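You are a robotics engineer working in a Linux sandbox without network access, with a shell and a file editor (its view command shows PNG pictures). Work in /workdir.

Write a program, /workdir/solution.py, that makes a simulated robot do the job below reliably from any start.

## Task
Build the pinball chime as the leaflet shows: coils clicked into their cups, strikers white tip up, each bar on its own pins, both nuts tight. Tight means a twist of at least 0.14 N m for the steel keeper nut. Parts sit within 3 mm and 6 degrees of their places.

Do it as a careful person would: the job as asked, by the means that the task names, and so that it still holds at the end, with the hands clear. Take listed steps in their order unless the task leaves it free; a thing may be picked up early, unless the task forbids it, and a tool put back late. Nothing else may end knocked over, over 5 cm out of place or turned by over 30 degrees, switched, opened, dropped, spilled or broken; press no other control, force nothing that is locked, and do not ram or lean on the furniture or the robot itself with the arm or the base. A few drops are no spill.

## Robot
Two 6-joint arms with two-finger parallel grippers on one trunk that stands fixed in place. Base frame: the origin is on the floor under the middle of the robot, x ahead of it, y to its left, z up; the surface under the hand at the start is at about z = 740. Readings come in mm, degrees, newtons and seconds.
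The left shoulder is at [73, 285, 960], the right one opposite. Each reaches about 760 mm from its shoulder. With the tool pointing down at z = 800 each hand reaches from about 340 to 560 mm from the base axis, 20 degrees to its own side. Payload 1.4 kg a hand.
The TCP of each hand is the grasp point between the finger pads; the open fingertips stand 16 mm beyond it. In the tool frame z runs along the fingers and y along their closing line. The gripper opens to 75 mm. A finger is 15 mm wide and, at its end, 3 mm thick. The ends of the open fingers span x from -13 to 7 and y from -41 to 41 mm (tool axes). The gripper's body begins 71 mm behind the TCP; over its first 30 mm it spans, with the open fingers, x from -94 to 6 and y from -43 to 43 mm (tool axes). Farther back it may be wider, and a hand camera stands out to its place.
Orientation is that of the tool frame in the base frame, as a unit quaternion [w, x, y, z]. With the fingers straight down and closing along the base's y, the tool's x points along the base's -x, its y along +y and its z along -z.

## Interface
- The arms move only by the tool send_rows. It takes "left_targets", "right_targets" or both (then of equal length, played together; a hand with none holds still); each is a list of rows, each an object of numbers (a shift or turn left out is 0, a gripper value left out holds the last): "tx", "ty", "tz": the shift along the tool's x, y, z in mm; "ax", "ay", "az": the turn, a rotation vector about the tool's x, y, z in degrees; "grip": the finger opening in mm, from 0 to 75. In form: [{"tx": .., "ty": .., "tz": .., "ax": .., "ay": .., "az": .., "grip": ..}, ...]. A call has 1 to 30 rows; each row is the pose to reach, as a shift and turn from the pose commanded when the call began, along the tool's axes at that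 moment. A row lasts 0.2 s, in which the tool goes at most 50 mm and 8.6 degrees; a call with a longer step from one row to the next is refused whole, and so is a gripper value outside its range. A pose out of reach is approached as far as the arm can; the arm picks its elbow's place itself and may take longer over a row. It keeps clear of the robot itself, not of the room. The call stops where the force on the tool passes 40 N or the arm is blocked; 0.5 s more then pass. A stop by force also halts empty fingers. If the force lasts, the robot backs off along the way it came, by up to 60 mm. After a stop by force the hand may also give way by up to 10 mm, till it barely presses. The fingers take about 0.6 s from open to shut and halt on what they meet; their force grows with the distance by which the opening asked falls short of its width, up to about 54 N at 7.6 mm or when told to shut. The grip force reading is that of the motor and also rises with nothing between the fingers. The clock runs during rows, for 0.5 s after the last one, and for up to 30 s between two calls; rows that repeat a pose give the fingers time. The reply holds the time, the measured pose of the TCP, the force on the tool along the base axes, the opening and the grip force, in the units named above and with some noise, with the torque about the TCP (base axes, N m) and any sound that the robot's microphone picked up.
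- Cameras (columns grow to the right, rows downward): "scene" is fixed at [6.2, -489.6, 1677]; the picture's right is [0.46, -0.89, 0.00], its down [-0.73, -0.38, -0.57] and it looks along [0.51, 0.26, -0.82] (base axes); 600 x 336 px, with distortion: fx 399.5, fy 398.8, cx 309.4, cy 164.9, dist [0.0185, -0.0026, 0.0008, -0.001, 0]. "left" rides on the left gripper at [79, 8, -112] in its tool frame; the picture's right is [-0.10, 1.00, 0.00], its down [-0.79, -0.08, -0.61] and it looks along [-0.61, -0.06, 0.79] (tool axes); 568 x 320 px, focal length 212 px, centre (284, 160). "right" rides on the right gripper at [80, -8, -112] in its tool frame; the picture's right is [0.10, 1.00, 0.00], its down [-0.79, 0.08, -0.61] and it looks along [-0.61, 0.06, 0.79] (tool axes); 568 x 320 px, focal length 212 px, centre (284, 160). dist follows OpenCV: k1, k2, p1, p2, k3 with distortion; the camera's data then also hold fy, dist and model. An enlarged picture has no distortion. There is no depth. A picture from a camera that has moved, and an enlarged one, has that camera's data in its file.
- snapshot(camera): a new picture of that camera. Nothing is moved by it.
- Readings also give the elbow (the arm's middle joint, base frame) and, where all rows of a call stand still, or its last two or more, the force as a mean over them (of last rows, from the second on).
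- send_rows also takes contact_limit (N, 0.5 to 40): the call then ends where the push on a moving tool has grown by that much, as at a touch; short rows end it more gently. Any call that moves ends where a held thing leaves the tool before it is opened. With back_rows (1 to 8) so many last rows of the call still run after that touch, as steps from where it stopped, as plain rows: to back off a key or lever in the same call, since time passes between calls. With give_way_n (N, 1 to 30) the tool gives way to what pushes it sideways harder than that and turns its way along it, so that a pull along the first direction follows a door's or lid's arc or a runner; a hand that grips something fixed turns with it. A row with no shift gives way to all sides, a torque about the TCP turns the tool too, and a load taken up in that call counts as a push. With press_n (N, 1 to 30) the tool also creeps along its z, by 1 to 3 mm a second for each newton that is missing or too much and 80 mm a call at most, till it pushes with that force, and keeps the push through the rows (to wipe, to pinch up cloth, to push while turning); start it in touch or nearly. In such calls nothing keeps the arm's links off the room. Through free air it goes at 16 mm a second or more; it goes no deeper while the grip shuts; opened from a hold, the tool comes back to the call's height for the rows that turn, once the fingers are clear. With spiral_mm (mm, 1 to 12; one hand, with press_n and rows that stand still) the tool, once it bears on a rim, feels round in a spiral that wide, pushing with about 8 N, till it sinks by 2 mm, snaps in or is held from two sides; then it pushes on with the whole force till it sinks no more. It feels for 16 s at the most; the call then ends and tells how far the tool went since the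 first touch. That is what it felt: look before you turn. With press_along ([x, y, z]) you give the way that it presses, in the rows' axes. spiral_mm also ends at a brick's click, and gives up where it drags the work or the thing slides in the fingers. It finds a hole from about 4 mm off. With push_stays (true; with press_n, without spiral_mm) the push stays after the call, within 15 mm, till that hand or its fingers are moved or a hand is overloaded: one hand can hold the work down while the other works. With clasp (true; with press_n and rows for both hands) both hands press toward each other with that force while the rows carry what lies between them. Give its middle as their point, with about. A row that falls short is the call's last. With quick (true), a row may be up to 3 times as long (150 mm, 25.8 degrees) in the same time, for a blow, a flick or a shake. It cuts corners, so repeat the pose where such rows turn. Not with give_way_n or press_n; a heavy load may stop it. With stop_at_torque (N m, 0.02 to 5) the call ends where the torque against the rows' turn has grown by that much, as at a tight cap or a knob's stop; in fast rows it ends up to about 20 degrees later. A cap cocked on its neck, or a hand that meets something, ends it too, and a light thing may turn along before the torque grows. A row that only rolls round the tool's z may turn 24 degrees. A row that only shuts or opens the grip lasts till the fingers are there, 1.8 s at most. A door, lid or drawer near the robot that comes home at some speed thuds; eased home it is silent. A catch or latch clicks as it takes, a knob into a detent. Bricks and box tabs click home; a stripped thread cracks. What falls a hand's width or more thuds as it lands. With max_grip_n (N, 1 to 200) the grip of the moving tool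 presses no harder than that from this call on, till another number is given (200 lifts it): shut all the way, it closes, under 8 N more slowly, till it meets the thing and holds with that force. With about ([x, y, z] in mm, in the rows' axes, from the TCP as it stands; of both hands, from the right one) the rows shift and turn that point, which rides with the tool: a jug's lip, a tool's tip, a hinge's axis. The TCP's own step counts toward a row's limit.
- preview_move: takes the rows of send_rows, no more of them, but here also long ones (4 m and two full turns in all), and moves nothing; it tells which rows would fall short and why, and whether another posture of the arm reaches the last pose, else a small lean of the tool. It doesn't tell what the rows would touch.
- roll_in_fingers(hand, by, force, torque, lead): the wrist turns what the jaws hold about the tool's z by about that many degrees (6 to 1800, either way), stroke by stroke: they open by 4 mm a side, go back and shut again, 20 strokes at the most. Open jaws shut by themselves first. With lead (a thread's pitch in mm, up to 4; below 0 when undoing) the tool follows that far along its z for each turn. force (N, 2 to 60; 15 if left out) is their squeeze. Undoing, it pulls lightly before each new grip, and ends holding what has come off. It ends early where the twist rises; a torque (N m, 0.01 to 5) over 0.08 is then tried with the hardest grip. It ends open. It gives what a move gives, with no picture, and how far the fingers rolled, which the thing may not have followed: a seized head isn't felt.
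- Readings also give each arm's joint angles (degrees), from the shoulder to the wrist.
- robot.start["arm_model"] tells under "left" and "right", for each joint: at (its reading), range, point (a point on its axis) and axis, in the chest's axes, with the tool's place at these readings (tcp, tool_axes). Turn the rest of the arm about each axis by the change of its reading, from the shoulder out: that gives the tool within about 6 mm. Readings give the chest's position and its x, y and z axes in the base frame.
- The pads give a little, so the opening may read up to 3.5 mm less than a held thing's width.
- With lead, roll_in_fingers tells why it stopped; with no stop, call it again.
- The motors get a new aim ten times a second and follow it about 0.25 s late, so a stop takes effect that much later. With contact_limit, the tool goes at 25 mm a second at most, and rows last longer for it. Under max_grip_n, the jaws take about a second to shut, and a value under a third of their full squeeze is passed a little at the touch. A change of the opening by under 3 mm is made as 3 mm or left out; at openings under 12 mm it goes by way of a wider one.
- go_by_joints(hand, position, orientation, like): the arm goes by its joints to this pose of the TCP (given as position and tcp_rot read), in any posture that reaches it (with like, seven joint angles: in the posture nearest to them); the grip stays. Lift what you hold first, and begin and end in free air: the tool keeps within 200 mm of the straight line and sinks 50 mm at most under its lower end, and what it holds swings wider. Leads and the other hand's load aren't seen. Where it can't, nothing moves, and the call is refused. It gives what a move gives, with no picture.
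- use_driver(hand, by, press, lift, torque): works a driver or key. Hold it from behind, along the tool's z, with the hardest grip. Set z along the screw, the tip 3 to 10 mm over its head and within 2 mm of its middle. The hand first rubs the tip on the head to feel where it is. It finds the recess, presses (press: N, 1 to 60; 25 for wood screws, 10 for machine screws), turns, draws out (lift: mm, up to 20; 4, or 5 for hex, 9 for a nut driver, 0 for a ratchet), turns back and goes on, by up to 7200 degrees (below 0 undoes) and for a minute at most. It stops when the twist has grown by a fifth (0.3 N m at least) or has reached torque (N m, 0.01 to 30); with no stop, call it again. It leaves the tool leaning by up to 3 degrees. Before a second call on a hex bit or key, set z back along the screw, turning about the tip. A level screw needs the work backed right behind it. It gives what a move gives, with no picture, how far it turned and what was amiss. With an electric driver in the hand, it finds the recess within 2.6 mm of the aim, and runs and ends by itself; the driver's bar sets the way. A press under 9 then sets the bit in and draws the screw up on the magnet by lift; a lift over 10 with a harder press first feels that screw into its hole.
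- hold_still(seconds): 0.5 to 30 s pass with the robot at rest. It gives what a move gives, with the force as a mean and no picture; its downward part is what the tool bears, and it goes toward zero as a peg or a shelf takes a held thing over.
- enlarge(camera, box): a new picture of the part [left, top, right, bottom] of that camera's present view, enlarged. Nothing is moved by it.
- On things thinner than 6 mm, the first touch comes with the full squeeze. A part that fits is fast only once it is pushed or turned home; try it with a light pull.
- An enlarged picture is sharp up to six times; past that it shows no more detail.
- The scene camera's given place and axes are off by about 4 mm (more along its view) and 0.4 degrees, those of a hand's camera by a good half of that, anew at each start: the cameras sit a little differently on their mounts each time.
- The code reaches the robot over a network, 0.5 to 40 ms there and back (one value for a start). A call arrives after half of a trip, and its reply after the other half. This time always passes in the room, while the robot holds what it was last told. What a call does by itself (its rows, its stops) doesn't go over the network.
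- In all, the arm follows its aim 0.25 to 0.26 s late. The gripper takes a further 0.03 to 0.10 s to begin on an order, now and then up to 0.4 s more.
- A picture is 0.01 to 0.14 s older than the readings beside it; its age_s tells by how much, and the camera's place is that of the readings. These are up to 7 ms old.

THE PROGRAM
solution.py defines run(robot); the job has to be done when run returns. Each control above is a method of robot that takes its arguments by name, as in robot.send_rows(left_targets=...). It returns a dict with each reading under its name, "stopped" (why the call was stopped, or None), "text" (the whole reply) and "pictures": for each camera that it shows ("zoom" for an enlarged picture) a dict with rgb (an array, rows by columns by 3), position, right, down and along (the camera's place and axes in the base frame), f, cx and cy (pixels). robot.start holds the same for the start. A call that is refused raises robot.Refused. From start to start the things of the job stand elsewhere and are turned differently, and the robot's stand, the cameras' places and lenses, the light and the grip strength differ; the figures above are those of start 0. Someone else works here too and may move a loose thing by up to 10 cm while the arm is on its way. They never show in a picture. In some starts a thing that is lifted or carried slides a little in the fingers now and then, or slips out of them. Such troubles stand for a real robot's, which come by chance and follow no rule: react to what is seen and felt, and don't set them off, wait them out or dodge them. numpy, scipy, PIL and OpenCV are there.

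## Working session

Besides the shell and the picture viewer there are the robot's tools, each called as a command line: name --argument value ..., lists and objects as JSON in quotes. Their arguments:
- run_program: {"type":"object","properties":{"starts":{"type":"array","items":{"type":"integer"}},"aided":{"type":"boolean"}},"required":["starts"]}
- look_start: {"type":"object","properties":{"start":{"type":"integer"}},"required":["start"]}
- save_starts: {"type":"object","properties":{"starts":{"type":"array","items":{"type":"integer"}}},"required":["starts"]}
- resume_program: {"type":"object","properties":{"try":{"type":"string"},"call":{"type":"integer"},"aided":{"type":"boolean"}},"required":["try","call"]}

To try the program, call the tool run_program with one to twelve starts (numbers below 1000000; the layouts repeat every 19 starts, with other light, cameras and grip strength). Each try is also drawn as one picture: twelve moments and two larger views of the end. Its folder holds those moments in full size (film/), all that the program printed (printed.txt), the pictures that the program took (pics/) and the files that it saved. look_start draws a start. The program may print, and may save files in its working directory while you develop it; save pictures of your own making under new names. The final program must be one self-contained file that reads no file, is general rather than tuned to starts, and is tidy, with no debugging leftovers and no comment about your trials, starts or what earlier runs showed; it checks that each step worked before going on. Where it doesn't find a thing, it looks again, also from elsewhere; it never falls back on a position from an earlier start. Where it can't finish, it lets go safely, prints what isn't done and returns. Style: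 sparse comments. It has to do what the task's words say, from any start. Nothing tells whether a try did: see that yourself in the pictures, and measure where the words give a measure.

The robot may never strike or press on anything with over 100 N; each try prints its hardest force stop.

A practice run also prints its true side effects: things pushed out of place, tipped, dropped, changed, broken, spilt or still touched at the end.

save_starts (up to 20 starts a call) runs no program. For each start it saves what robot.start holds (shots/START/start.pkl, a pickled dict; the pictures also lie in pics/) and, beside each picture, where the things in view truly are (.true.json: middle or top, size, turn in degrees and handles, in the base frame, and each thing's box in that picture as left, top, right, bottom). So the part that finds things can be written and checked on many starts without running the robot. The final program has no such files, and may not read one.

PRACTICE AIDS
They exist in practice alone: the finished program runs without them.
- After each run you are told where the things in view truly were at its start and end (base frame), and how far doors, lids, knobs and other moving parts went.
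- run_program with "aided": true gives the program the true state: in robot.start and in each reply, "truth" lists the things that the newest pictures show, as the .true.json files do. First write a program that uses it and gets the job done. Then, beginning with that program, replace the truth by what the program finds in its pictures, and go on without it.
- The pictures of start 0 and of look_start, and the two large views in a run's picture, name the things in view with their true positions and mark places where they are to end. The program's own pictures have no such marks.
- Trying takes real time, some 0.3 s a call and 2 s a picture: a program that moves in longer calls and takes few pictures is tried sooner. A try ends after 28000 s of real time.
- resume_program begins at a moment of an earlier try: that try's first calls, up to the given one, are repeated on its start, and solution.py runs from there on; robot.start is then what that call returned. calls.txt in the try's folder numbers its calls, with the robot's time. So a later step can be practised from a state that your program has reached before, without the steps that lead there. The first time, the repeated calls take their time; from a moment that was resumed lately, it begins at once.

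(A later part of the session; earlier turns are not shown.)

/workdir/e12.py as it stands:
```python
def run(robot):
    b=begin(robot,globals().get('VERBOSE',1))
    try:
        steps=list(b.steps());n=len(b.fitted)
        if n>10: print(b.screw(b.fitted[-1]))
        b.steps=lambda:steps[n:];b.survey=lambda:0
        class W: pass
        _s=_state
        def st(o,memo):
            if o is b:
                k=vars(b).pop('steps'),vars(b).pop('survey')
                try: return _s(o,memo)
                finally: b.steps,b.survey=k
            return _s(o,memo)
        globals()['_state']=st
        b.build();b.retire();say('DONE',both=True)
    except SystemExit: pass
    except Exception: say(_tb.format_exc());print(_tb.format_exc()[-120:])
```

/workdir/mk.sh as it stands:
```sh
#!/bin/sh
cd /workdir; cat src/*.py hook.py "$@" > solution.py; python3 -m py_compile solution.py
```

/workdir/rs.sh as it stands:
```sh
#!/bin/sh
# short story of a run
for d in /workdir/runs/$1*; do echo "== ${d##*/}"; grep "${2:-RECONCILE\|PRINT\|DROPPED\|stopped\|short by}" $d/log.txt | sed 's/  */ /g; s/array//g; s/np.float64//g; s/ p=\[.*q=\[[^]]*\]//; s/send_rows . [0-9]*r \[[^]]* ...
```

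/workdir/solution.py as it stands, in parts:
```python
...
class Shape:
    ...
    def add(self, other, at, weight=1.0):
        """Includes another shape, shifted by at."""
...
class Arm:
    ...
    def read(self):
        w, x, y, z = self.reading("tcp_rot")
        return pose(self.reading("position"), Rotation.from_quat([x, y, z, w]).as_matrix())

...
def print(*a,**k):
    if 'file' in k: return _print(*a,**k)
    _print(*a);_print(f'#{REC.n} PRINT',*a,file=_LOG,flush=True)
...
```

View /workdir/runs/045_start195/film.png

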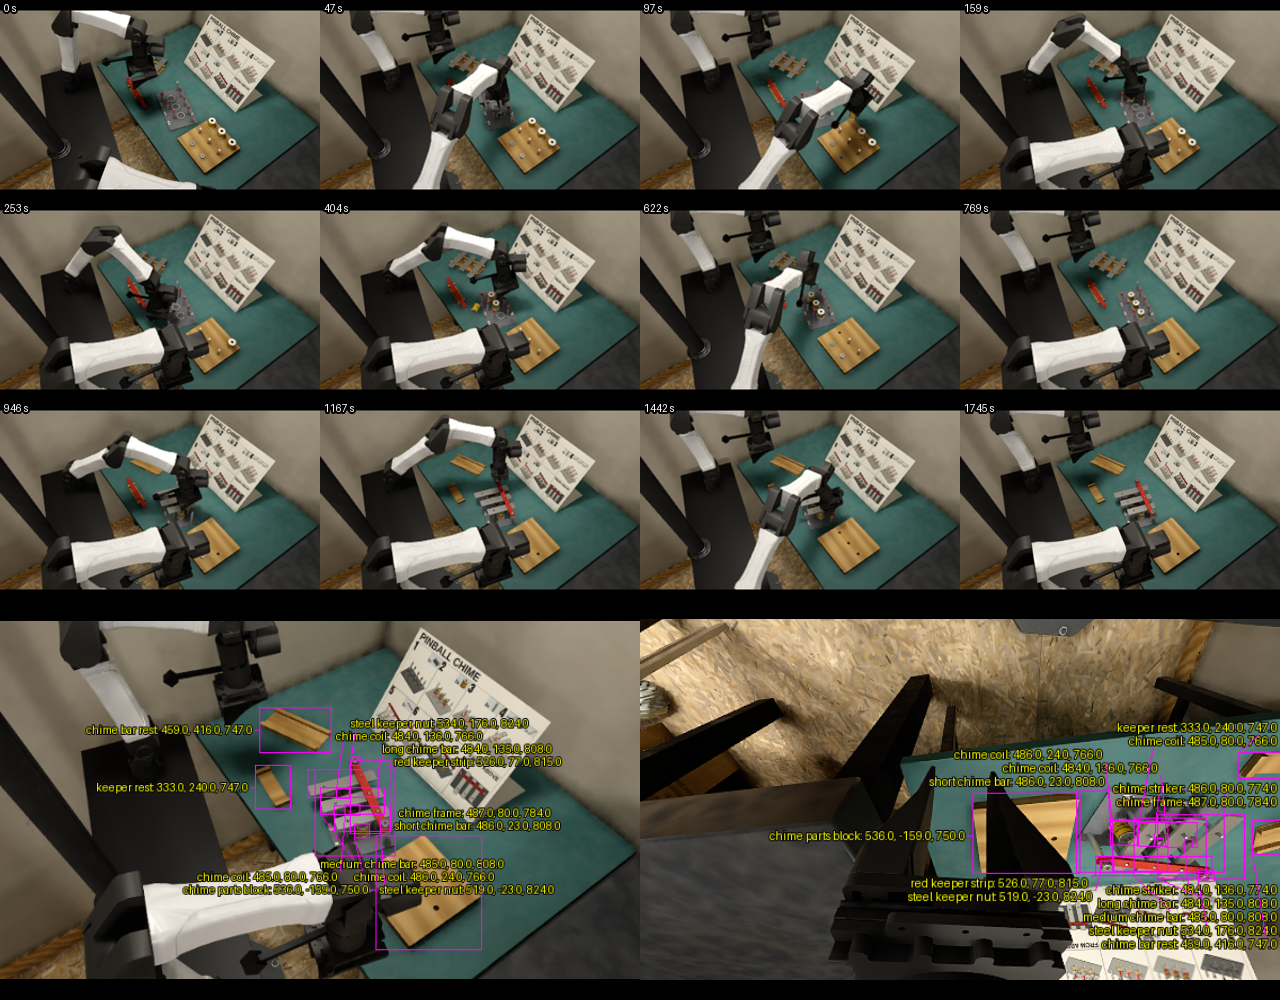

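```bash
cd /workdir; for s in 171 194 195 198; do ./rs.sh 045_start$s "PRINT\|MISSED\|stopped\|short by" 150 8; done
rm -rf src_045; cp -r src src_045; cat src/*.py > solution.py; python3 -m py_compile solution.py; awk 'length>120' solution.py | wc -l; grep -n "truth\|open(\|pickle\|import " solution.py
python3 - <<'E'
import ast,re
s=open('solution.py').read();t=ast.parse(s)
names=set()
for n in ast.walk(t):
    if isinstance(n,(ast.FunctionDef,ast.ClassDef)): names.add(n.name)
    if isinstance(n,ast.Name) and isinstance(n.ctx,ast.Store): names.add(n.id)
    if isinstance(n,ast.Attribute) and isinstance(n.ctx,ast.Store): names.add(n.attr)
print([n for n in names if len(re.findall(r'\b'+re.escape(n)+r'\b',s))<2])
E
python3 -m pyflakes solution.py 2>&1 | head
```

```text
== 045_start171
 #482 t=542.1  stopped in row 6 (right hand): the held thing left the tool; the commanded pose is now the measured one 
#482 PRINT Trying again: the long bar was lost from sight.
 #1062 t=1272.9  stopped in row 3 (right hand): the torque grew by the amount asked; the commanded pose is now the measured one 
#1102 PRINT left nut: tightened with 0.24 N m
 #1299 t=1625.9  stopped in row 4 (right hand): the torque grew by the amount asked; the commanded pose is now the measured one 
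#1310 PRINT right nut: tightened with 0.27 N m
#1311 PRINT DONE
== 045_start194
 #278 MISSED coil [(0.04, 123), (0.04, 123), (0.13, 124), (0.13, 124), (0.12, 124), (0.09, 124), (0.13, 124), (0.11, 124)]
 #281 MISSED coil [(0.05, 123), (0.05, 123), (0.12, 124), (0.12, 124), (0.12, 124), (0.09, 120), (0.12, 124), (0.12, 124)]
#281 PRINT Trying again: the coil was lost from sight.
 #943 t=1109.7  stopped in row 4 (left hand): the torque grew by the amount asked; the commanded pose is now the measured one 
#958 PRINT left nut: tightened with 0.25 N m
 #1188 t=1478.2  stopped in row 4 (left hand): the torque grew by the amount asked; the commanded pose is now the measured one 
 #1210 t=1508.6  stopped in row 2 (left hand): the torque grew by the amount asked; the commanded pose is now the measured one 
#1302 PRINT right nut: tightened with 0.20 N m
== 045_start195
 #220 t=259.7  stopped in row 7 (left hand): the held thing left the tool; the commanded pose is now the measured one 
#220 PRINT Trying again: the coil was lost from sight.
 #654 t=786.6  stopped in row 6 (left hand): the held thing left the tool; the commanded pose is now the measured one 
#655 PRINT Trying again: the long bar was lost from sight.
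 #1075 t=1280.2  stopped in row 3 (left hand): the torque grew by the amount asked; the commanded pose is now the measured one 
#1087 PRINT left nut: tightened with 0.23 N m
 #1310 t=1614.5  stopped in row 3 (right hand): the torque grew by the amount asked; the commanded pose is now the measured one 
 #1336 t=1650.5  stopped in row 5 (right hand): the held thing left the tool; the commanded pose is now the measured one 
== 045_start198
 #127 t=143.2  stopped in row 10 (left hand): the held thing left the tool; the commanded pose is now the measured one 
#127 PRINT Trying again: the coil was lost from sight.
 #1129 t=1345.9  stopped in row 3 (left hand): the torque grew by the amount asked; the commanded pose is now the measured one 
#1139 PRINT left nut: tightened with 0.23 N m
 #1390 t=1725.4  stopped in row 11 (left hand): the torque grew by the amount asked; the commanded pose is now the measured one 
 #1402 t=1740.5  stopped in row 3 (left hand): the torque grew by the amount asked; the commanded pose is now the measured one 
#1485 PRINT right nut: tightened with 0.19 N m
#1486 PRINT DONE
0
6:from collections import namedtuple
7:from contextlib import suppress
9:import cv2
10:import numpy as np
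11:from scipy.spatial import ConvexHull, cKDTree
12:from scipy.spatial.transform import Rotation
['run']
python3.13: No module named pyflakes
```

```bash
cd /workdir; grep -ho "heard[^]']*" runs/045_*/log.txt | sed 's/[0-9.]*//g' | sort | uniq -c; md5sum solution.py; ls runs | sed 's/.*start//' | sort -n | uniq | tail -3
```

```text
     36 heard: snap
e28eb4d7ad6d8a45100702d30e2b357e  solution.py
197
198
199
```

run_program --starts '[209,210,211,212,213,214,215,216,217,218,219,220]'

```text
start 209: the program ran to its end; ended at 1559 s after 1263 calls; force stops 0; side effects: none; picture: runs/046_start209/film.png
truly, at the start (base frame, mm): chime frame middle [532.0, -278.0, 784.0], turned -123.0 degrees; chime striker middle [443.0, -456.0, 773.0], turned -118.0 degrees; long chime bar middle [678.0, -70.0, 756.0], turned -124.0 degrees; chime striker middle [414.0, -511.0, 773.0], turned -118.0 degrees; medium chime bar middle [752.0, 39.0, 756.0], turned -124.0 degrees; chime striker middle [385.0, -565.0, 773.0], turned -118.0 degrees; short chime bar middle [715.0, -15.0, 756.0], turned -124.0 degrees; red keeper strip middle [503.0, -62.0, 756.0], turned -124.0 degrees; chime coil middle [504.0, -486.0, 781.0], turned -118.0 degrees; chime coil middle [474.0, -543.0, 781.0], turned -118.0 degrees; chime coil middle [444.0, -599.0, 781.0], turned -118.0 degrees; steel keeper nut middle [373.0, -449.0, 768.0], turned -118.0 degrees; steel keeper nut middle [340.0, -511.0, 768.0], turned -118.0 degrees; keeper rest middle [503.0, -62.0, 747.0], turned -34.0 degrees; chime parts block middle [414.0, -511.0, 750.0], turned -118.0 degrees
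truly, at the end (base frame, mm): chime frame middle [531.0, -278.0, 784.0], turned -124.0 degrees; long chime bar middle [557.0, -227.0, 808.0], turned 56.0 degrees; chime striker middle [531.0, -277.0, 774.0], turned -85.0 degrees; medium chime bar middle [530.0, -276.0, 808.0], turned 56.0 degrees; chime striker middle [504.0, -326.0, 774.0], turned -93.0 degrees; short chime bar middle [504.0, -326.0, 808.0], turned 56.0 degrees; red keeper strip middle [564.0, -299.0, 815.0], turned -124.0 degrees; chime coil middle [557.0, -227.0, 766.0], turned -118.0 degrees; chime coil middle [530.0, -277.0, 766.0], turned -131.0 degrees; chime coil middle [504.0, -326.0, 766.0], turned -103.0 degrees; steel keeper nut middle [620.0, -217.0, 824.0], turned -142.0 degrees; steel keeper nut middle [509.0, -383.0, 824.0], turned 177.0 degrees; chime parts block middle [414.0, -511.0, 750.0], turned -118.0 degrees; keeper rest middle [503.0, -62.0, 747.0], turned -34.0 degrees
left nut: tightened with 0.21 N m
right nut: tightened with 0.31 N m
The chime is built.

start 210: the program ran to its end; ended at 1361 s after 1109 calls; force stops 0; side effects: none; picture: runs/046_start210/film.png
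truly, at the start (base frame, mm): chime frame middle [466.0, 74.0, 784.0], turned -78.0 degrees; chime striker middle [549.0, -115.0, 773.0], turned -76.0 degrees; long chime bar middle [436.0, 284.0, 756.0], turned -97.0 degrees; chime striker middle [564.0, -175.0, 773.0], turned -76.0 degrees; medium chime bar middle [453.0, 415.0, 756.0], turned -97.0 degrees; chime striker middle [579.0, -235.0, 773.0], turned -76.0 degrees; short chime bar middle [444.0, 349.0, 756.0], turned -97.0 degrees; red keeper strip middle [297.0, 202.0, 756.0], turned -78.0 degrees; chime coil middle [614.0, -96.0, 781.0], turned -76.0 degrees; chime coil middle [630.0, -159.0, 781.0], turned -76.0 degrees; chime coil middle [645.0, -221.0, 781.0], turned -76.0 degrees; steel keeper nut middle [492.0, -157.0, 768.0], turned -76.0 degrees; steel keeper nut middle [509.0, -225.0, 768.0], turned -76.0 degrees; keeper rest middle [297.0, 202.0, 747.0], turned 12.0 degrees; chime bar rest middle [444.0, 349.0, 747.0], turned -97.0 degrees
truly, at the end (base frame, mm): chime frame middle [466.0, 74.0, 784.0], turned -78.0 degrees; long chime bar middle [448.0, 127.0, 808.0], turned -78.0 degrees; medium chime bar middle [464.0, 74.0, 808.0], turned -78.0 degrees; chime striker middle [448.0, 128.0, 774.0], turned -34.0 degrees; short chime bar middle [481.0, 20.0, 808.0], turned -78.0 degrees; red keeper strip middle [504.0, 83.0, 815.0], turned -78.0 degrees; chime coil middle [464.0, 73.0, 766.0], turned -84.0 degrees; chime coil middle [481.0, 20.0, 766.0], turned -73.0 degrees; chime coil middle [447.0, 127.0, 766.0], turned -55.0 degrees; steel keeper nut middle [484.0, 180.0, 824.0], turned -103.0 degrees; steel keeper nut middle [525.0, -16.0, 824.0], turned -87.0 degrees; keeper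 rest middle [297.0, 202.0, 747.0], turned 12.0 degrees; chime bar rest middle [444.0, 349.0, 747.0], turned -97.0 degrees; chime parts block middle [564.0, -175.0, 750.0], turned -76.0 degrees
left nut: tightened with 0.25 N m
right nut: tightened with 0.21 N m
The chime is built.

start 211: the program ran to its end; ended at 1524 s after 1193 calls; force stops 0; side effects: none; picture: runs/046_start211/film.png
truly, at the start (base frame, mm): chime frame middle [502.0, 109.0, 784.0], turned -78.0 degrees; chime striker middle [542.0, -95.0, 773.0], turned -77.0 degrees; long chime bar middle [476.0, 335.0, 756.0], turned -48.0 degrees; chime striker middle [556.0, -155.0, 773.0], turned -77.0 degrees; medium chime bar middle [388.0, 433.0, 756.0], turned -48.0 degrees; chime striker middle [569.0, -216.0, 773.0], turned -77.0 degrees; short chime bar middle [432.0, 384.0, 756.0], turned -48.0 degrees; red keeper strip middle [332.0, 238.0, 756.0], turned -78.0 degrees; chime coil middle [608.0, -78.0, 781.0], turned -77.0 degrees; chime coil middle [622.0, -141.0, 781.0], turned -77.0 degrees; chime coil middle [636.0, -203.0, 781.0], turned -77.0 degrees; steel keeper nut middle [485.0, -136.0, 768.0], turned -77.0 degrees; steel keeper nut middle [500.0, -204.0, 768.0], turned -77.0 degrees; keeper rest middle [332.0, 238.0, 747.0], turned 12.0 degrees; chime bar rest middle [432.0, 384.0, 747.0], turned -48.0 degrees
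truly, at the end (base frame, mm): chime frame middle [501.0, 109.0, 784.0], turned -78.0 degrees; chime striker middle [483.0, 162.0, 774.0], turned -55.0 degrees; long chime bar middle [483.0, 163.0, 808.0], turned -79.0 degrees; medium chime bar middle [499.0, 108.0, 808.0], turned -78.0 degrees; chime striker middle [516.0, 55.0, 774.0], turned -48.0 degrees; short chime bar middle [517.0, 55.0, 808.0], turned -78.0 degrees; red keeper strip middle [540.0, 117.0, 815.0], turned -78.0 degrees; chime coil middle [500.0, 109.0, 766.0], turned -51.0 degrees; chime coil middle [483.0, 162.0, 766.0], turned -7.0 degrees; chime coil middle [516.0, 55.0, 766.0], turned -69.0 degrees; steel keeper nut middle [521.0, 215.0, 824.0], turned -92.0 degrees; steel keeper nut middle [560.0, 19.0, 824.0], turned -90.0 degrees; keeper rest middle [332.0, 238.0, 747.0], turned 12.0 degrees; chime bar rest middle [432.0, 384.0, 747.0], turned -48.0 degrees; chime parts block middle [556.0, -155.0, 750.0], turned -77.0 degrees
Trying again: the coil was lost from sight.
left nut: tightened with 0.25 N m
right nut: tightened with 0.22 N m
The chime is built.

start 212: the program ran to its end; ended at 299 s after 356 calls; force stops 0; side effects: none; picture: runs/046_start212/film.png
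truly, at the start (base frame, mm): chime frame middle [502.0, 109.0, 784.0], turned -78.0 degrees; chime striker middle [530.0, -99.0, 773.0], turned -80.0 degrees; long chime bar middle [565.0, 354.0, 756.0], turned -69.0 degrees; chime striker middle [541.0, -160.0, 773.0], turned -80.0 degrees; medium chime bar middle [517.0, 476.0, 756.0], turned -69.0 degrees; chime striker middle [552.0, -221.0, 773.0], turned -80.0 degrees; short chime bar middle [541.0, 415.0, 756.0], turned -69.0 degrees; red keeper strip middle [343.0, 300.0, 756.0], turned -84.0 degrees; chime coil middle [596.0, -85.0, 781.0], turned -80.0 degrees; chime coil middle [608.0, -148.0, 781.0], turned -80.0 degrees; chime coil middle [620.0, -211.0, 781.0], turned -80.0 degrees; steel keeper nut middle [471.0, -138.0, 768.0], turned -80.0 degrees; steel keeper nut middle [484.0, -206.0, 768.0], turned -80.0 degrees; keeper rest middle [343.0, 300.0, 747.0], turned 6.0 degrees; chime bar rest middle [541.0, 415.0, 747.0], turned -69.0 degrees
truly, at the end (base frame, mm): chime frame middle [502.0, 109.0, 784.0], turned -78.0 degrees; chime striker middle [530.0, -99.0, 773.0], turned -80.0 degrees; long chime bar middle [565.0, 354.0, 756.0], turned -69.0 degrees; chime striker middle [541.0, -160.0, 773.0], turned -80.0 degrees; medium chime bar middle [517.0, 476.0, 756.0], turned -69.0 degrees; chime striker middle [552.0, -221.0, 773.0], turned -80.0 degrees; short chime bar middle [541.0, 415.0, 756.0], turned -69.0 degrees; red keeper strip middle [343.0, 300.0, 756.0], turned -84.0 degrees; chime coil middle [561.0, -137.0, 781.0], turned -86.0 degrees; chime coil middle [608.0, -148.0, 781.0], turned -80.0 degrees; chime coil middle [620.0, -211.0, 781.0], turned -80.0 degrees; steel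 keeper nut middle [471.0, -138.0, 768.0], turned -80.0 degrees; steel keeper nut middle [484.0, -206.0, 768.0], turned -80.0 degrees; keeper rest middle [343.0, 300.0, 747.0], turned 6.0 degrees; chime bar rest middle [541.0, 415.0, 747.0], turned -69.0 degrees; chime parts block middle [541.0, -160.0, 750.0], turned -80.0 degrees
Trying again: the parts block was lost from sight.
Trying again: the parts block was lost from sight.
Trying again: the parts block was lost from sight.
Trying again: the parts block was lost from sight.
Trying again: the parts block was lost from sight.
Trying again: the parts block was lost from sight.
Trying again: the parts block was lost from sight.
Stopped: the coil was lost from sight.
Not done: coil of the long bar, coil of the medium bar, coil of the short bar, striker of the long bar, striker of the medium bar, striker of the short bar, long bar, medium bar, short bar, keeper strip, left nut, right nut

start 213: the program ran to its end; ended at 1766 s after 1398 calls; force stops 0; side effects: none; picture: runs/046_start213/film.png
truly, at the start (base frame, mm): chime frame middle [502.0, 109.0, 784.0], turned -78.0 degrees; chime striker middle [590.0, -110.0, 773.0], turned -97.0 degrees; long chime bar middle [573.0, 357.0, 756.0], turned -54.0 degrees; chime striker middle [583.0, -171.0, 773.0], turned -97.0 degrees; medium chime bar middle [495.0, 464.0, 756.0], turned -54.0 degrees; chime striker middle [575.0, -233.0, 773.0], turned -97.0 degrees; short chime bar middle [534.0, 410.0, 756.0], turned -54.0 degrees; red keeper strip middle [340.0, 301.0, 756.0], turned -73.0 degrees; chime coil middle [658.0, -116.0, 781.0], turned -97.0 degrees; chime coil middle [650.0, -179.0, 781.0], turned -97.0 degrees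; chime coil middle [643.0, -243.0, 781.0], turned -97.0 degrees; steel keeper nut middle [522.0, -129.0, 768.0], turned -97.0 degrees; steel keeper nut middle [514.0, -198.0, 768.0], turned -97.0 degrees; keeper rest middle [340.0, 301.0, 747.0], turned 17.0 degrees; chime bar rest middle [534.0, 410.0, 747.0], turned -54.0 degrees
truly, at the end (base frame, mm): chime frame middle [502.0, 108.0, 784.0], turned -79.0 degrees; long chime bar middle [484.0, 161.0, 808.0], turned -79.0 degrees; chime striker middle [517.0, 54.0, 774.0], turned -83.0 degrees; medium chime bar middle [499.0, 108.0, 808.0], turned -79.0 degrees; short chime bar middle [516.0, 54.0, 808.0], turned -79.0 degrees; red keeper strip middle [541.0, 115.0, 815.0], turned -79.0 degrees; chime coil middle [484.0, 162.0, 766.0], turned -35.0 degrees; chime coil middle [500.0, 108.0, 766.0], turned -11.0 degrees; chime coil middle [516.0, 54.0, 766.0], turned -78.0 degrees; steel keeper nut middle [522.0, 214.0, 824.0], turned -99.0 degrees; steel keeper nut middle [560.0, 18.0, 824.0], turned -136.0 degrees; keeper rest middle [340.0, 301.0, 747.0], turned 17.0 degrees; chime bar rest middle [534.0, 410.0, 747.0], turned -54.0 degrees; chime parts block middle [583.0, -171.0, 750.0], turned -97.0 degrees
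Trying again: the coil was lost from sight.
left nut: tightened with 0.23 N m
right nut: tightened with 0.21 N m
The chime is built.

start 214: the program ran to its end; ended at 1434 s after 1184 calls; force stops 0; side effects: none; picture: runs/046_start214/film.png
truly, at the start (base frame, mm): chime frame middle [487.0, 80.0, 784.0], turned -95.0 degrees; chime striker middle [524.0, -99.0, 773.0], turned -78.0 degrees; long chime bar middle [497.0, 362.0, 756.0], turned -55.0 degrees; chime striker middle [536.0, -160.0, 773.0], turned -78.0 degrees; medium chime bar middle [420.0, 470.0, 756.0], turned -55.0 degrees; chime striker middle [549.0, -220.0, 773.0], turned -78.0 degrees; short chime bar middle [459.0, 416.0, 756.0], turned -55.0 degrees; red keeper strip middle [333.0, 240.0, 756.0], turned -84.0 degrees; chime coil middle [590.0, -83.0, 781.0], turned -78.0 degrees; chime coil middle [603.0, -146.0, 781.0], turned -78.0 degrees; chime coil middle [616.0, -209.0, 781.0], turned -78.0 degrees; steel keeper nut middle [466.0, -138.0, 768.0], turned -78.0 degrees; steel keeper nut middle [480.0, -207.0, 768.0], turned -78.0 degrees; chime bar rest middle [459.0, 416.0, 747.0], turned -55.0 degrees; keeper rest middle [333.0, 240.0, 747.0], turned 6.0 degrees
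truly, at the end (base frame, mm): chime frame middle [487.0, 80.0, 784.0], turned -94.0 degrees; chime striker middle [484.0, 136.0, 774.0], turned -56.0 degrees; long chime bar middle [484.0, 135.0, 808.0], turned -94.0 degrees; chime striker middle [485.0, 80.0, 774.0], turned -54.0 degrees; medium chime bar middle [485.0, 79.0, 808.0], turned -94.0 degrees; short chime bar middle [486.0, 24.0, 808.0], turned -94.0 degrees; red keeper strip middle [527.0, 76.0, 815.0], turned -94.0 degrees; chime coil middle [484.0, 136.0, 766.0], turned -44.0 degrees; chime coil middle [485.0, 80.0, 766.0], turned -14.0 degrees; chime coil middle [486.0, 23.0, 766.0], turned -96.0 degrees; steel keeper nut middle [534.0, 176.0, 824.0], turned -88.0 degrees; steel keeper nut middle [519.0, -23.0, 824.0], turned -107.0 degrees; keeper rest middle [333.0, 240.0, 747.0], turned 6.0 degrees; chime bar rest middle [459.0, 416.0, 747.0], turned -55.0 degrees; chime parts block middle [536.0, -160.0, 750.0], turned -78.0 degrees
left nut: tightened with 0.30 N m
right nut: tightened with 0.21 N m
The chime is built.

start 215: the program ran to its end; ended at 1656 s after 1324 calls; force stops 0; side effects: none; picture: runs/046_start215/film.png
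truly, at the start (base frame, mm): chime frame middle [493.0, 93.0, 784.0], turned -84.0 degrees; chime striker middle [547.0, -97.0, 773.0], turned -81.0 degrees; long chime bar middle [568.0, 355.0, 756.0], turned -55.0 degrees; chime striker middle [557.0, -158.0, 773.0], turned -81.0 degrees; medium chime bar middle [492.0, 463.0, 756.0], turned -55.0 degrees; chime striker middle [566.0, -220.0, 773.0], turned -81.0 degrees; short chime bar middle [530.0, 409.0, 756.0], turned -55.0 degrees; red keeper strip middle [329.0, 250.0, 756.0], turned -81.0 degrees; chime coil middle [614.0, -85.0, 781.0], turned -81.0 degrees; chime coil middle [624.0, -148.0, 781.0], turned -81.0 degrees; chime coil middle [634.0, -211.0, 781.0], turned -81.0 degrees; steel keeper nut middle [487.0, -134.0, 768.0], turned -81.0 degrees; steel keeper nut middle [498.0, -203.0, 768.0], turned -81.0 degrees; keeper rest middle [329.0, 250.0, 747.0], turned 9.0 degrees; chime bar rest middle [530.0, 409.0, 747.0], turned -55.0 degrees
truly, at the end (base frame, mm): chime frame middle [492.0, 93.0, 784.0], turned -84.0 degrees; chime striker middle [480.0, 148.0, 774.0], turned -51.0 degrees; long chime bar middle [480.0, 147.0, 808.0], turned -84.0 degrees; medium chime bar middle [490.0, 93.0, 808.0], turned -84.0 degrees; chime striker middle [502.0, 37.0, 774.0], turned -53.0 degrees; short chime bar middle [502.0, 37.0, 808.0], turned -84.0 degrees; red keeper strip middle [532.0, 97.0, 815.0], turned -84.0 degrees; chime coil middle [479.0, 148.0, 766.0], turned -29.0 degrees; chime coil middle [491.0, 93.0, 766.0], turned -4.0 degrees; chime coil middle [502.0, 37.0, 766.0], turned -82.0 degrees; steel keeper nut middle [522.0, 196.0, 824.0], turned -98.0 degrees; steel keeper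 nut middle [542.0, -3.0, 824.0], turned -124.0 degrees; keeper rest middle [329.0, 250.0, 747.0], turned 9.0 degrees; chime bar rest middle [530.0, 409.0, 747.0], turned -55.0 degrees; chime parts block middle [556.0, -158.0, 750.0], turned -81.0 degrees
Trying again: the coil was lost from sight.
left nut: tightened with 0.27 N m
right nut: tightened with 0.19 N m
The chime is built.

start 216: the program ran to its end; ended at 1532 s after 1274 calls; force stops 0; side effects: none; picture: runs/046_start216/film.png
truly, at the start (base frame, mm): chime frame middle [495.0, 105.0, 784.0], turned -65.0 degrees; chime striker middle [545.0, -103.0, 773.0], turned -89.0 degrees; long chime bar middle [446.0, 328.0, 756.0], turned -100.0 degrees; chime striker middle [546.0, -165.0, 773.0], turned -89.0 degrees; medium chime bar middle [467.0, 458.0, 756.0], turned -100.0 degrees; chime striker middle [547.0, -227.0, 773.0], turned -89.0 degrees; short chime bar middle [456.0, 393.0, 756.0], turned -100.0 degrees; red keeper strip middle [332.0, 238.0, 756.0], turned -78.0 degrees; chime coil middle [613.0, -100.0, 781.0], turned -89.0 degrees; chime coil middle [614.0, -164.0, 781.0], turned -89.0 degrees; chime coil middle [615.0, -228.0, 781.0], turned -89.0 degrees; steel keeper nut middle [481.0, -131.0, 768.0], turned -89.0 degrees; steel keeper nut middle [482.0, -201.0, 768.0], turned -89.0 degrees; keeper rest middle [332.0, 238.0, 747.0], turned 12.0 degrees; chime bar rest middle [456.0, 393.0, 747.0], turned -100.0 degrees
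truly, at the end (base frame, mm): chime frame middle [494.0, 106.0, 784.0], turned -65.0 degrees; long chime bar middle [464.0, 153.0, 808.0], turned -65.0 degrees; medium chime bar middle [492.0, 105.0, 808.0], turned -65.0 degrees; short chime bar middle [521.0, 57.0, 808.0], turned -65.0 degrees; red keeper strip middle [531.0, 122.0, 815.0], turned -65.0 degrees; chime coil middle [465.0, 154.0, 766.0], turned -23.0 degrees; chime coil middle [493.0, 105.0, 766.0], turned 6.0 degrees; chime coil middle [521.0, 56.0, 766.0], turned -69.0 degrees; steel keeper nut middle [489.0, 213.0, 824.0], turned -93.0 degrees; steel keeper nut middle [572.0, 31.0, 824.0], turned -115.0 degrees; keeper rest middle [332.0, 238.0, 747.0], turned 12.0 degrees; chime bar rest middle [456.0, 393.0, 747.0], turned -100.0 degrees; chime parts block middle [546.0, -165.0, 750.0], turned -89.0 degrees
left nut: tightened with 0.24 N m
right nut: tightened with 0.23 N m
The chime is built.

start 217: the program ran to its end; ended at 1480 s after 1174 calls; force stops 0; side effects: none; picture: runs/046_start217/film.png
truly, at the start (base frame, mm): chime frame middle [502.0, 103.0, 784.0], turned -80.0 degrees; chime striker middle [536.0, -98.0, 773.0], turned -85.0 degrees; long chime bar middle [446.0, 328.0, 756.0], turned -114.0 degrees; chime striker middle [542.0, -160.0, 773.0], turned -85.0 degrees; medium chime bar middle [499.0, 448.0, 756.0], turned -114.0 degrees; chime striker middle [548.0, -222.0, 773.0], turned -85.0 degrees; short chime bar middle [472.0, 388.0, 756.0], turned -114.0 degrees; red keeper strip middle [332.0, 238.0, 756.0], turned -78.0 degrees; chime coil middle [604.0, -90.0, 781.0], turned -85.0 degrees; chime coil middle [610.0, -154.0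, 781.0], turned -85.0 degrees; chime coil middle [615.0, -218.0, 781.0], turned -85.0 degrees; steel keeper nut middle [474.0, -131.0, 768.0], turned -85.0 degrees; steel keeper nut middle [480.0, -201.0, 768.0], turned -85.0 degrees; keeper rest middle [332.0, 238.0, 747.0], turned 12.0 degrees; chime bar rest middle [472.0, 388.0, 747.0], turned -114.0 degrees; chime parts block middle [542.0, -160.0, 750.0], turned -85.0 degrees
truly, at the end (base frame, mm): chime frame middle [502.0, 103.0, 784.0], turned -80.0 degrees; chime striker middle [486.0, 157.0, 774.0], turned -63.0 degrees; long chime bar middle [485.0, 157.0, 808.0], turned -80.0 degrees; medium chime bar middle [499.0, 103.0, 808.0], turned -80.0 degrees; short chime bar middle [515.0, 49.0, 808.0], turned -80.0 degrees; red keeper strip middle [541.0, 109.0, 815.0], turned -80.0 degrees; chime coil middle [485.0, 157.0, 766.0], turned -19.0 degrees; chime coil middle [500.0, 103.0, 766.0], turned -7.0 degrees; chime coil middle [515.0, 48.0, 766.0], turned -84.0 degrees; steel keeper nut middle [524.0, 208.0, 824.0], turned -97.0 degrees; steel keeper nut middle [558.0, 11.0, 824.0], turned -104.0 degrees; keeper rest middle [332.0, 238.0, 747.0], turned 12.0 degrees; chime bar rest middle [472.0, 388.0, 747.0], turned -114.0 degrees; chime parts block middle [542.0, -160.0, 750.0], turned -85.0 degrees
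left nut: tightened with 0.25 N m
right nut: tightened with 0.24 N m
The chime is built.

start 218: the program ran to its end; ended at 1358 s after 1117 calls; force stops 0; side effects: none; picture: runs/046_start218/film.png
truly, at the start (base frame, mm): chime frame middle [466.0, 74.0, 784.0], turned -78.0 degrees; chime striker middle [540.0, -127.0, 773.0], turned -99.0 degrees; long chime bar middle [512.0, 331.0, 756.0], turned -66.0 degrees; chime striker middle [530.0, -188.0, 773.0], turned -99.0 degrees; medium chime bar middle [458.0, 452.0, 756.0], turned -66.0 degrees; chime striker middle [520.0, -249.0, 773.0], turned -99.0 degrees; short chime bar middle [485.0, 391.0, 756.0], turned -66.0 degrees; red keeper strip middle [292.0, 229.0, 756.0], turned -88.0 degrees; chime coil middle [608.0, -136.0, 781.0], turned -99.0 degrees; chime coil middle [597.0, -199.0, 781.0], turned -99.0 degrees; chime coil middle [587.0, -263.0, 781.0], turned -99.0 degrees; steel keeper nut middle [472.0, -143.0, 768.0], turned -99.0 degrees; steel keeper nut middle [460.0, -212.0, 768.0], turned -99.0 degrees; keeper rest middle [292.0, 229.0, 747.0], turned 2.0 degrees; chime bar rest middle [485.0, 391.0, 747.0], turned -66.0 degrees; chime parts block middle [530.0, -188.0, 750.0], turned -99.0 degrees
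truly, at the end (base frame, mm): chime frame middle [466.0, 74.0, 784.0], turned -78.0 degrees; chime striker middle [448.0, 128.0, 774.0], turned -70.0 degrees; long chime bar middle [448.0, 127.0, 808.0], turned -78.0 degrees; medium chime bar middle [465.0, 73.0, 808.0], turned -78.0 degrees; short chime bar middle [481.0, 19.0, 808.0], turned -78.0 degrees; red keeper strip middle [505.0, 82.0, 815.0], turned -79.0 degrees; chime coil middle [481.0, 20.0, 766.0], turned -109.0 degrees; chime coil middle [465.0, 73.0, 766.0], turned -77.0 degrees; chime coil middle [448.0, 127.0, 766.0], turned -64.0 degrees; steel keeper nut middle [485.0, 180.0, 824.0], turned 152.0 degrees; steel keeper nut middle [525.0, -16.0, 824.0], turned -133.0 degrees; keeper rest middle [291.0, 229.0, 747.0], turned 2.0 degrees; chime bar rest middle [485.0, 391.0, 747.0], turned -66.0 degrees; chime parts block middle [530.0, -188.0, 750.0], turned -99.0 degrees
left nut: tightened with 0.23 N m
right nut: tightened with 0.24 N m
The chime is built.

start 219: the program ran to its end; ended at 1364 s after 1091 calls; force stops 0; side effects: none; picture: runs/046_start219/film.png
truly, at the start (base frame, mm): chime frame middle [421.0, 25.0, 784.0], turned -75.0 degrees; chime striker middle [468.0, -168.0, 773.0], turned -82.0 degrees; long chime bar middle [432.0, 282.0, 756.0], turned -96.0 degrees; chime striker middle [477.0, -230.0, 773.0], turned -82.0 degrees; medium chime bar middle [445.0, 414.0, 756.0], turned -96.0 degrees; chime striker middle [485.0, -291.0, 773.0], turned -82.0 degrees; short chime bar middle [439.0, 348.0, 756.0], turned -96.0 degrees; red keeper strip middle [262.0, 167.0, 756.0], turned -78.0 degrees; chime coil middle [535.0, -157.0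, 781.0], turned -82.0 degrees; chime coil middle [544.0, -220.0, 781.0], turned -82.0 degrees; chime coil middle [553.0, -284.0, 781.0], turned -82.0 degrees; steel keeper nut middle [407.0, -204.0, 768.0], turned -82.0 degrees; steel keeper nut middle [417.0, -273.0, 768.0], turned -82.0 degrees; chime parts block middle [477.0, -230.0, 750.0], turned -82.0 degrees; chime bar rest middle [439.0, 348.0, 747.0], turned -96.0 degrees; keeper rest middle [262.0, 167.0, 747.0], turned 12.0 degrees
truly, at the end (base frame, mm): chime frame middle [420.0, 25.0, 784.0], turned -75.0 degrees; chime striker middle [398.0, 77.0, 774.0], turned -61.0 degrees; long chime bar middle [399.0, 77.0, 808.0], turned -75.0 degrees; medium chime bar middle [420.0, 24.0, 808.0], turned -75.0 degrees; short chime bar middle [440.0, -28.0, 808.0], turned -74.0 degrees; red keeper strip middle [458.0, 35.0, 815.0], turned -75.0 degrees; chime coil middle [399.0, 77.0, 766.0], turned -60.0 degrees; chime coil middle [419.0, 24.0, 766.0], turned -79.0 degrees; chime coil middle [439.0, -28.0, 766.0], turned -67.0 degrees; steel keeper nut middle [486.0, -61.0, 824.0], turned -98.0 degrees; steel keeper nut middle [432.0, 132.0, 824.0], turned -75.0 degrees; keeper rest middle [261.0, 167.0, 747.0], turned 12.0 degrees; chime bar rest middle [439.0, 348.0, 747.0], turned -96.0 degrees; chime parts block middle [477.0, -230.0, 750.0], turned -82.0 degrees
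left nut: tightened with 0.23 N m
right nut: tightened with 0.27 N m
The chime is built.

start 220: the program ran to its end; ended at 1623 s after 1275 calls; force stops 0; side effects: none; picture: runs/046_start220/film.png
truly, at the start (base frame, mm): chime frame middle [502.0, 109.0, 784.0], turned -78.0 degrees; chime striker middle [572.0, -87.0, 773.0], turned -89.0 degrees; long chime bar middle [459.0, 327.0, 756.0], turned -100.0 degrees; chime striker middle [574.0, -149.0, 773.0], turned -89.0 degrees; medium chime bar middle [481.0, 457.0, 756.0], turned -100.0 degrees; chime striker middle [575.0, -211.0, 773.0], turned -89.0 degrees; short chime bar middle [470.0, 392.0, 756.0], turned -100.0 degrees; red keeper strip middle [332.0, 238.0, 756.0], turned -78.0 degrees; chime coil middle [640.0, -84.0, 781.0], turned -89.0 degrees; chime coil middle [642.0, -148.0, 781.0], turned -89.0 degrees; chime coil middle [643.0, -212.0, 781.0], turned -89.0 degrees; steel keeper nut middle [508.0, -116.0, 768.0], turned -89.0 degrees; steel keeper nut middle [510.0, -186.0, 768.0], turned -89.0 degrees; keeper rest middle [332.0, 238.0, 747.0], turned 12.0 degrees; chime bar rest middle [470.0, 392.0, 747.0], turned -100.0 degrees
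truly, at the end (base frame, mm): chime frame middle [501.0, 109.0, 784.0], turned -79.0 degrees; chime striker middle [483.0, 162.0, 774.0], turned -69.0 degrees; long chime bar middle [483.0, 162.0, 808.0], turned -79.0 degrees; medium chime bar middle [499.0, 109.0, 808.0], turned -78.0 degrees; chime striker middle [516.0, 55.0, 774.0], turned -61.0 degrees; short chime bar middle [515.0, 55.0, 808.0], turned -78.0 degrees; red keeper strip middle [540.0, 116.0, 815.0], turned -79.0 degrees; chime coil middle [483.0, 163.0, 766.0], turned -22.0 degrees; chime coil middle [499.0, 109.0, 766.0], turned 2.0 degrees; chime coil middle [516.0, 55.0, 766.0], turned -82.0 degrees; steel keeper nut middle [520.0, 215.0, 824.0], turned 159.0 degrees; steel keeper nut middle [560.0, 19.0, 824.0], turned -109.0 degrees; keeper rest middle [332.0, 238.0, 747.0], turned 12.0 degrees; chime bar rest middle [470.0, 392.0, 747.0], turned -100.0 degrees; chime parts block middle [574.0, -149.0, 750.0], turned -89.0 degrees
left nut: tightened with 0.22 N m
right nut: tightened with 0.23 N m
The chime is built.
```

View /workdir/runs/046_start212/film.png

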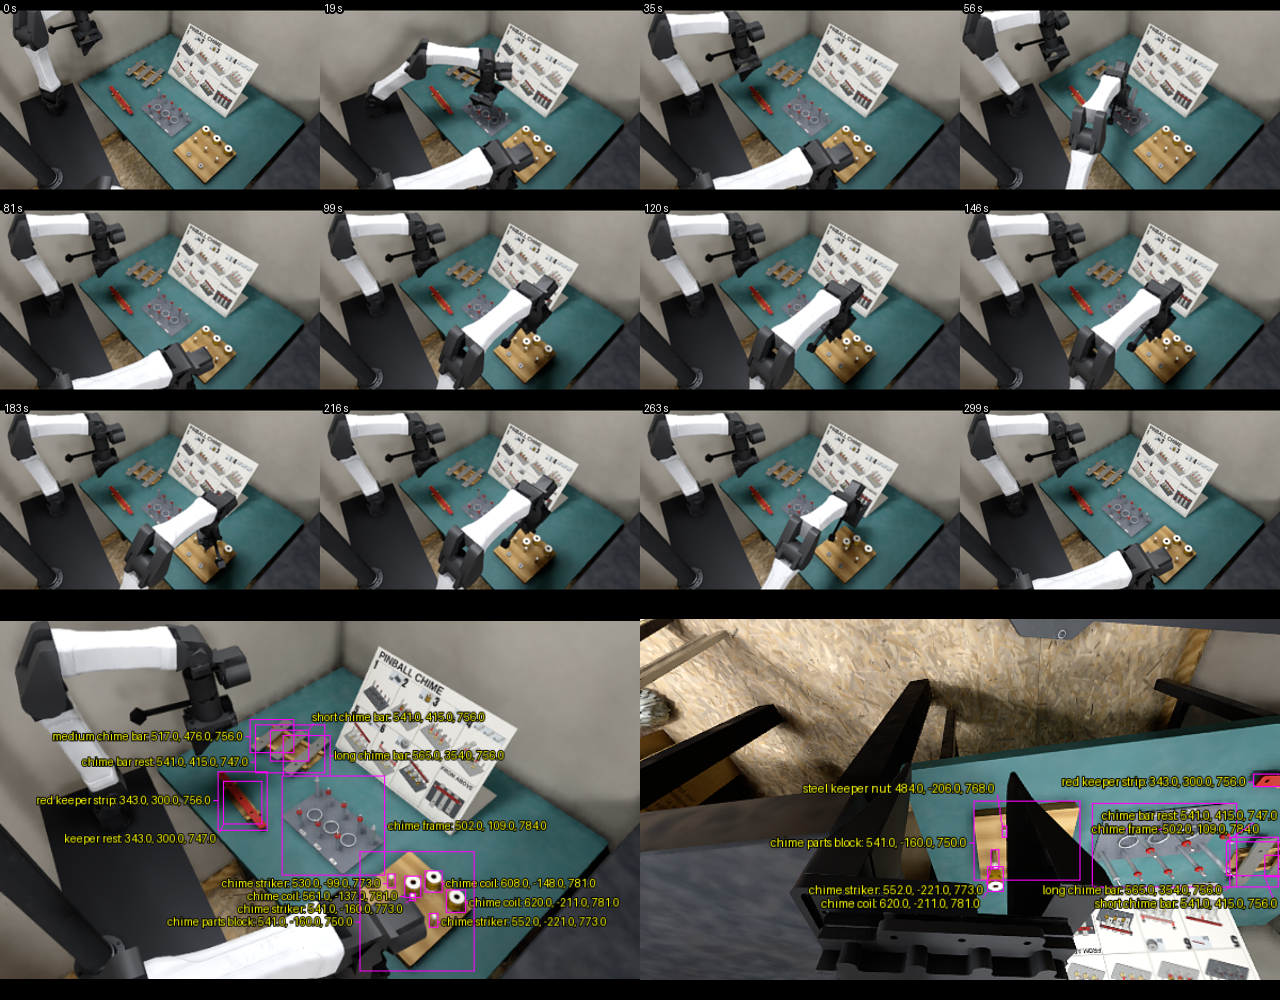

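```bash
cd /workdir; cp solution.py tmp/final_046.py; ls runs/046_start212; ls runs/046_start212/pics | wc -l; sed -n 55,135p runs/046_start212/calls.txt | cut -c1-130
```

```text
calls.txt
film
film.png
pics
printed.txt
solution.py
492
55 57.8 s enlarge
56 57.8 s snapshot
57 61.5 s send_rows
58 62.5 s hold_still
59 63.5 s hold_still
60 63.5 s snapshot
61 63.6 s enlarge
62 63.6 s enlarge
63 63.6 s enlarge
64 63.6 s enlarge
65 63.7 s enlarge
66 63.7 s enlarge
67 68.6 s send_rows
68 70.8 s send_rows
69 71.8 s hold_still
70 71.8 s snapshot
71 71.8 s enlarge
72 71.9 s enlarge
73 71.9 s enlarge
74 71.9 s enlarge
75 72.0 s enlarge
76 72.0 s enlarge
77 81.1 s send_rows
78 86.7 s send_rows
79 87.7 s hold_still
80 87.7 s enlarge
81 87.7 s snapshot
82 89.6 s hold_still
83 89.7 s enlarge
84 89.7 s snapshot
85 93.2 s send_rows
86 94.2 s hold_still
87 95.3 s hold_still
88 95.3 s snapshot
89 95.3 s enlarge
90 95.3 s enlarge
91 95.4 s enlarge
92 95.4 s enlarge
93 95.4 s enlarge
94 95.5 s enlarge
95 98.9 s send_rows
96 100.0 s hold_still
97 100.0 s snapshot
98 100.0 s enlarge
99 100.0 s enlarge
100 100.1 s enlarge
101 100.1 s enlarge
102 100.1 s enlarge
103 100.1 s enlarge
104 103.6 s send_rows
105 104.7 s hold_still
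106 104.7 s snapshot
107 104.7 s enlarge
108 104.7 s enlarge
109 104.8 s enlarge
110 104.8 s enlarge
111 104.8 s enlarge
112 104.8 s enlarge
113 113.1 s send_rows
114 114.1 s hold_still
115 114.1 s enlarge
116 114.2 s snapshot
117 116.2 s hold_still
118 116.2 s enlarge
119 116.2 s snapshot
120 119.8 s send_rows
121 120.8 s hold_still
122 120.9 s snapshot
123 120.9 s enlarge
124 120.9 s enlarge
125 121.0 s enlarge
126 121.0 s enlarge
127 121.0 s enlarge
128 121.0 s enlarge
129 124.5 s send_rows
130 125.5 s hold_still
131 125.5 s snapshot
132 125.6 s enlarge
133 125.6 s enlarge
134 125.6 s enlarge
135 125.7 s enlarge
```

```bash
cd /workdir; echo "STOP=200" > tmp/stop.py; ./mk.sh tmp/stop.py e12.py; cat view.py; cat ed.py
```

```text
import sys
from dev import *
def load(f):
    V=pickle.load(open(f,'rb'))
    def sh(d):
        s=Shape();vars(s).update(d);return s
    ps=[]
    for p in V['pics']:
        ps.append(Picture(dict(rgb=cv2.imdecode(p['rgb'],1),f=p['f'],cx=p['c'][0]+.5,cy=p['c'][1]+.5,position=p['pose'][:3,3],right=p['pose'][:3,0],down=p['pose'][:3,1],along=p['pose'][:3,2])))
    v=View(ps,V['veil']);v.solids=[(sh(a),b) for a,b in V['solids']]
    return v,sh(V['shape']),V['T']
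if __name__=='__main__':
    run=glob.glob(f'/workdir/runs/{sys.argv[1]}*')[0];size=int(sys.argv[2]);ims=[]
    for tag in sys.argv[3:]:
        whole=tag.endswith('+');raw=tag.endswith('-');tag=tag.rstrip('+-')
        f=sorted(glob.glob(f'{run}/views/*{tag}*'))[0];v,s,T=load(f)
        S=min(4,max(p.f for p in v.pictures)/v.pictures[0].f*1.3) if not whole else 2
        if raw:
            M=v.pictures[-1].rgb
        else: M=draw(v,[(s,T)],S=max(S,2),crop=not whole)
        k=size/max(M.shape[:2]);M=cv2.resize(M,None,fx=k,fy=k,interpolation=cv2.INTER_AREA if k<1 else cv2.INTER_CUBIC)
        cv2.putText(M,os.path.basename(f)[:-4],(3,14),0,.5,(255,255,0),1);ims.append(M)
    tile(ims,'/workdir/tmp/v.png',1600)
def sub(f,a,b,n=1):
    s=open(f).read();assert s.count(a)>=1,(f,a);assert n==0 or s.count(a)==n,(f,a,s.count(a));open(f,'w').write(s.replace(a,b))
def cut(f,a,b,new):
    s=open(f).read();i=s.index(a);j=s.index(b,i) if b else len(s);open(f,'w').write(s[:i]+new+s[j:])
A,B,C,D,E,F,G=('/workdir/src/'+x for x in('a_geo.py','b_vis.py','c_parts.py','d_arm.py','e_things.py','f_bench.py','g_job.py'))
```

run_program --starts '[212]' --aided true

```text
start 212: the program ran to its end; ended at 237 s after 201 calls; force stops 0; side effects: none; picture: runs/047_start212/film.png
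truly, at the start (base frame, mm): chime frame middle [502.0, 109.0, 784.0], turned -78.0 degrees; chime striker middle [530.0, -99.0, 773.0], turned -80.0 degrees; long chime bar middle [565.0, 354.0, 756.0], turned -69.0 degrees; chime striker middle [541.0, -160.0, 773.0], turned -80.0 degrees; medium chime bar middle [517.0, 476.0, 756.0], turned -69.0 degrees; chime striker middle [552.0, -221.0, 773.0], turned -80.0 degrees; short chime bar middle [541.0, 415.0, 756.0], turned -69.0 degrees; red keeper strip middle [343.0, 300.0, 756.0], turned -84.0 degrees; chime coil middle [596.0, -85.0, 781.0], turned -80.0 degrees; chime coil middle [608.0, -148.0, 781.0], turned -80.0 degrees; chime coil middle [620.0, -211.0, 781.0], turned -80.0 degrees; steel keeper nut middle [471.0, -138.0, 768.0], turned -80.0 degrees; steel keeper nut middle [484.0, -206.0, 768.0], turned -80.0 degrees; keeper rest middle [343.0, 300.0, 747.0], turned 6.0 degrees; chime bar rest middle [541.0, 415.0, 747.0], turned -69.0 degrees
truly, at the end (base frame, mm): chime frame middle [502.0, 109.0, 784.0], turned -78.0 degrees; chime striker middle [530.0, -99.0, 773.0], turned -80.0 degrees; long chime bar middle [565.0, 354.0, 756.0], turned -69.0 degrees; chime striker middle [541.0, -160.0, 773.0], turned -80.0 degrees; medium chime bar middle [517.0, 476.0, 756.0], turned -69.0 degrees; chime striker middle [552.0, -221.0, 773.0], turned -80.0 degrees; short chime bar middle [541.0, 415.0, 756.0], turned -69.0 degrees; red keeper strip middle [343.0, 300.0, 756.0], turned -84.0 degrees; chime coil middle [483.0, 163.0, 766.0], turned -14.0 degrees; chime coil middle [541.0, -132.0, 781.0], turned -87.0 degrees; chime coil middle [620.0, -211.0, 781.0], turned -80.0 degrees; steel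 keeper nut middle [471.0, -138.0, 768.0], turned -80.0 degrees; steel keeper nut middle [484.0, -206.0, 768.0], turned -80.0 degrees; chime parts block middle [541.0, -160.0, 750.0], turned -80.0 degrees; keeper rest middle [343.0, 300.0, 747.0], turned 6.0 degrees; chime bar rest middle [541.0, 415.0, 747.0], turned -69.0 degrees
Trying again: the coil was lost from sight.
```

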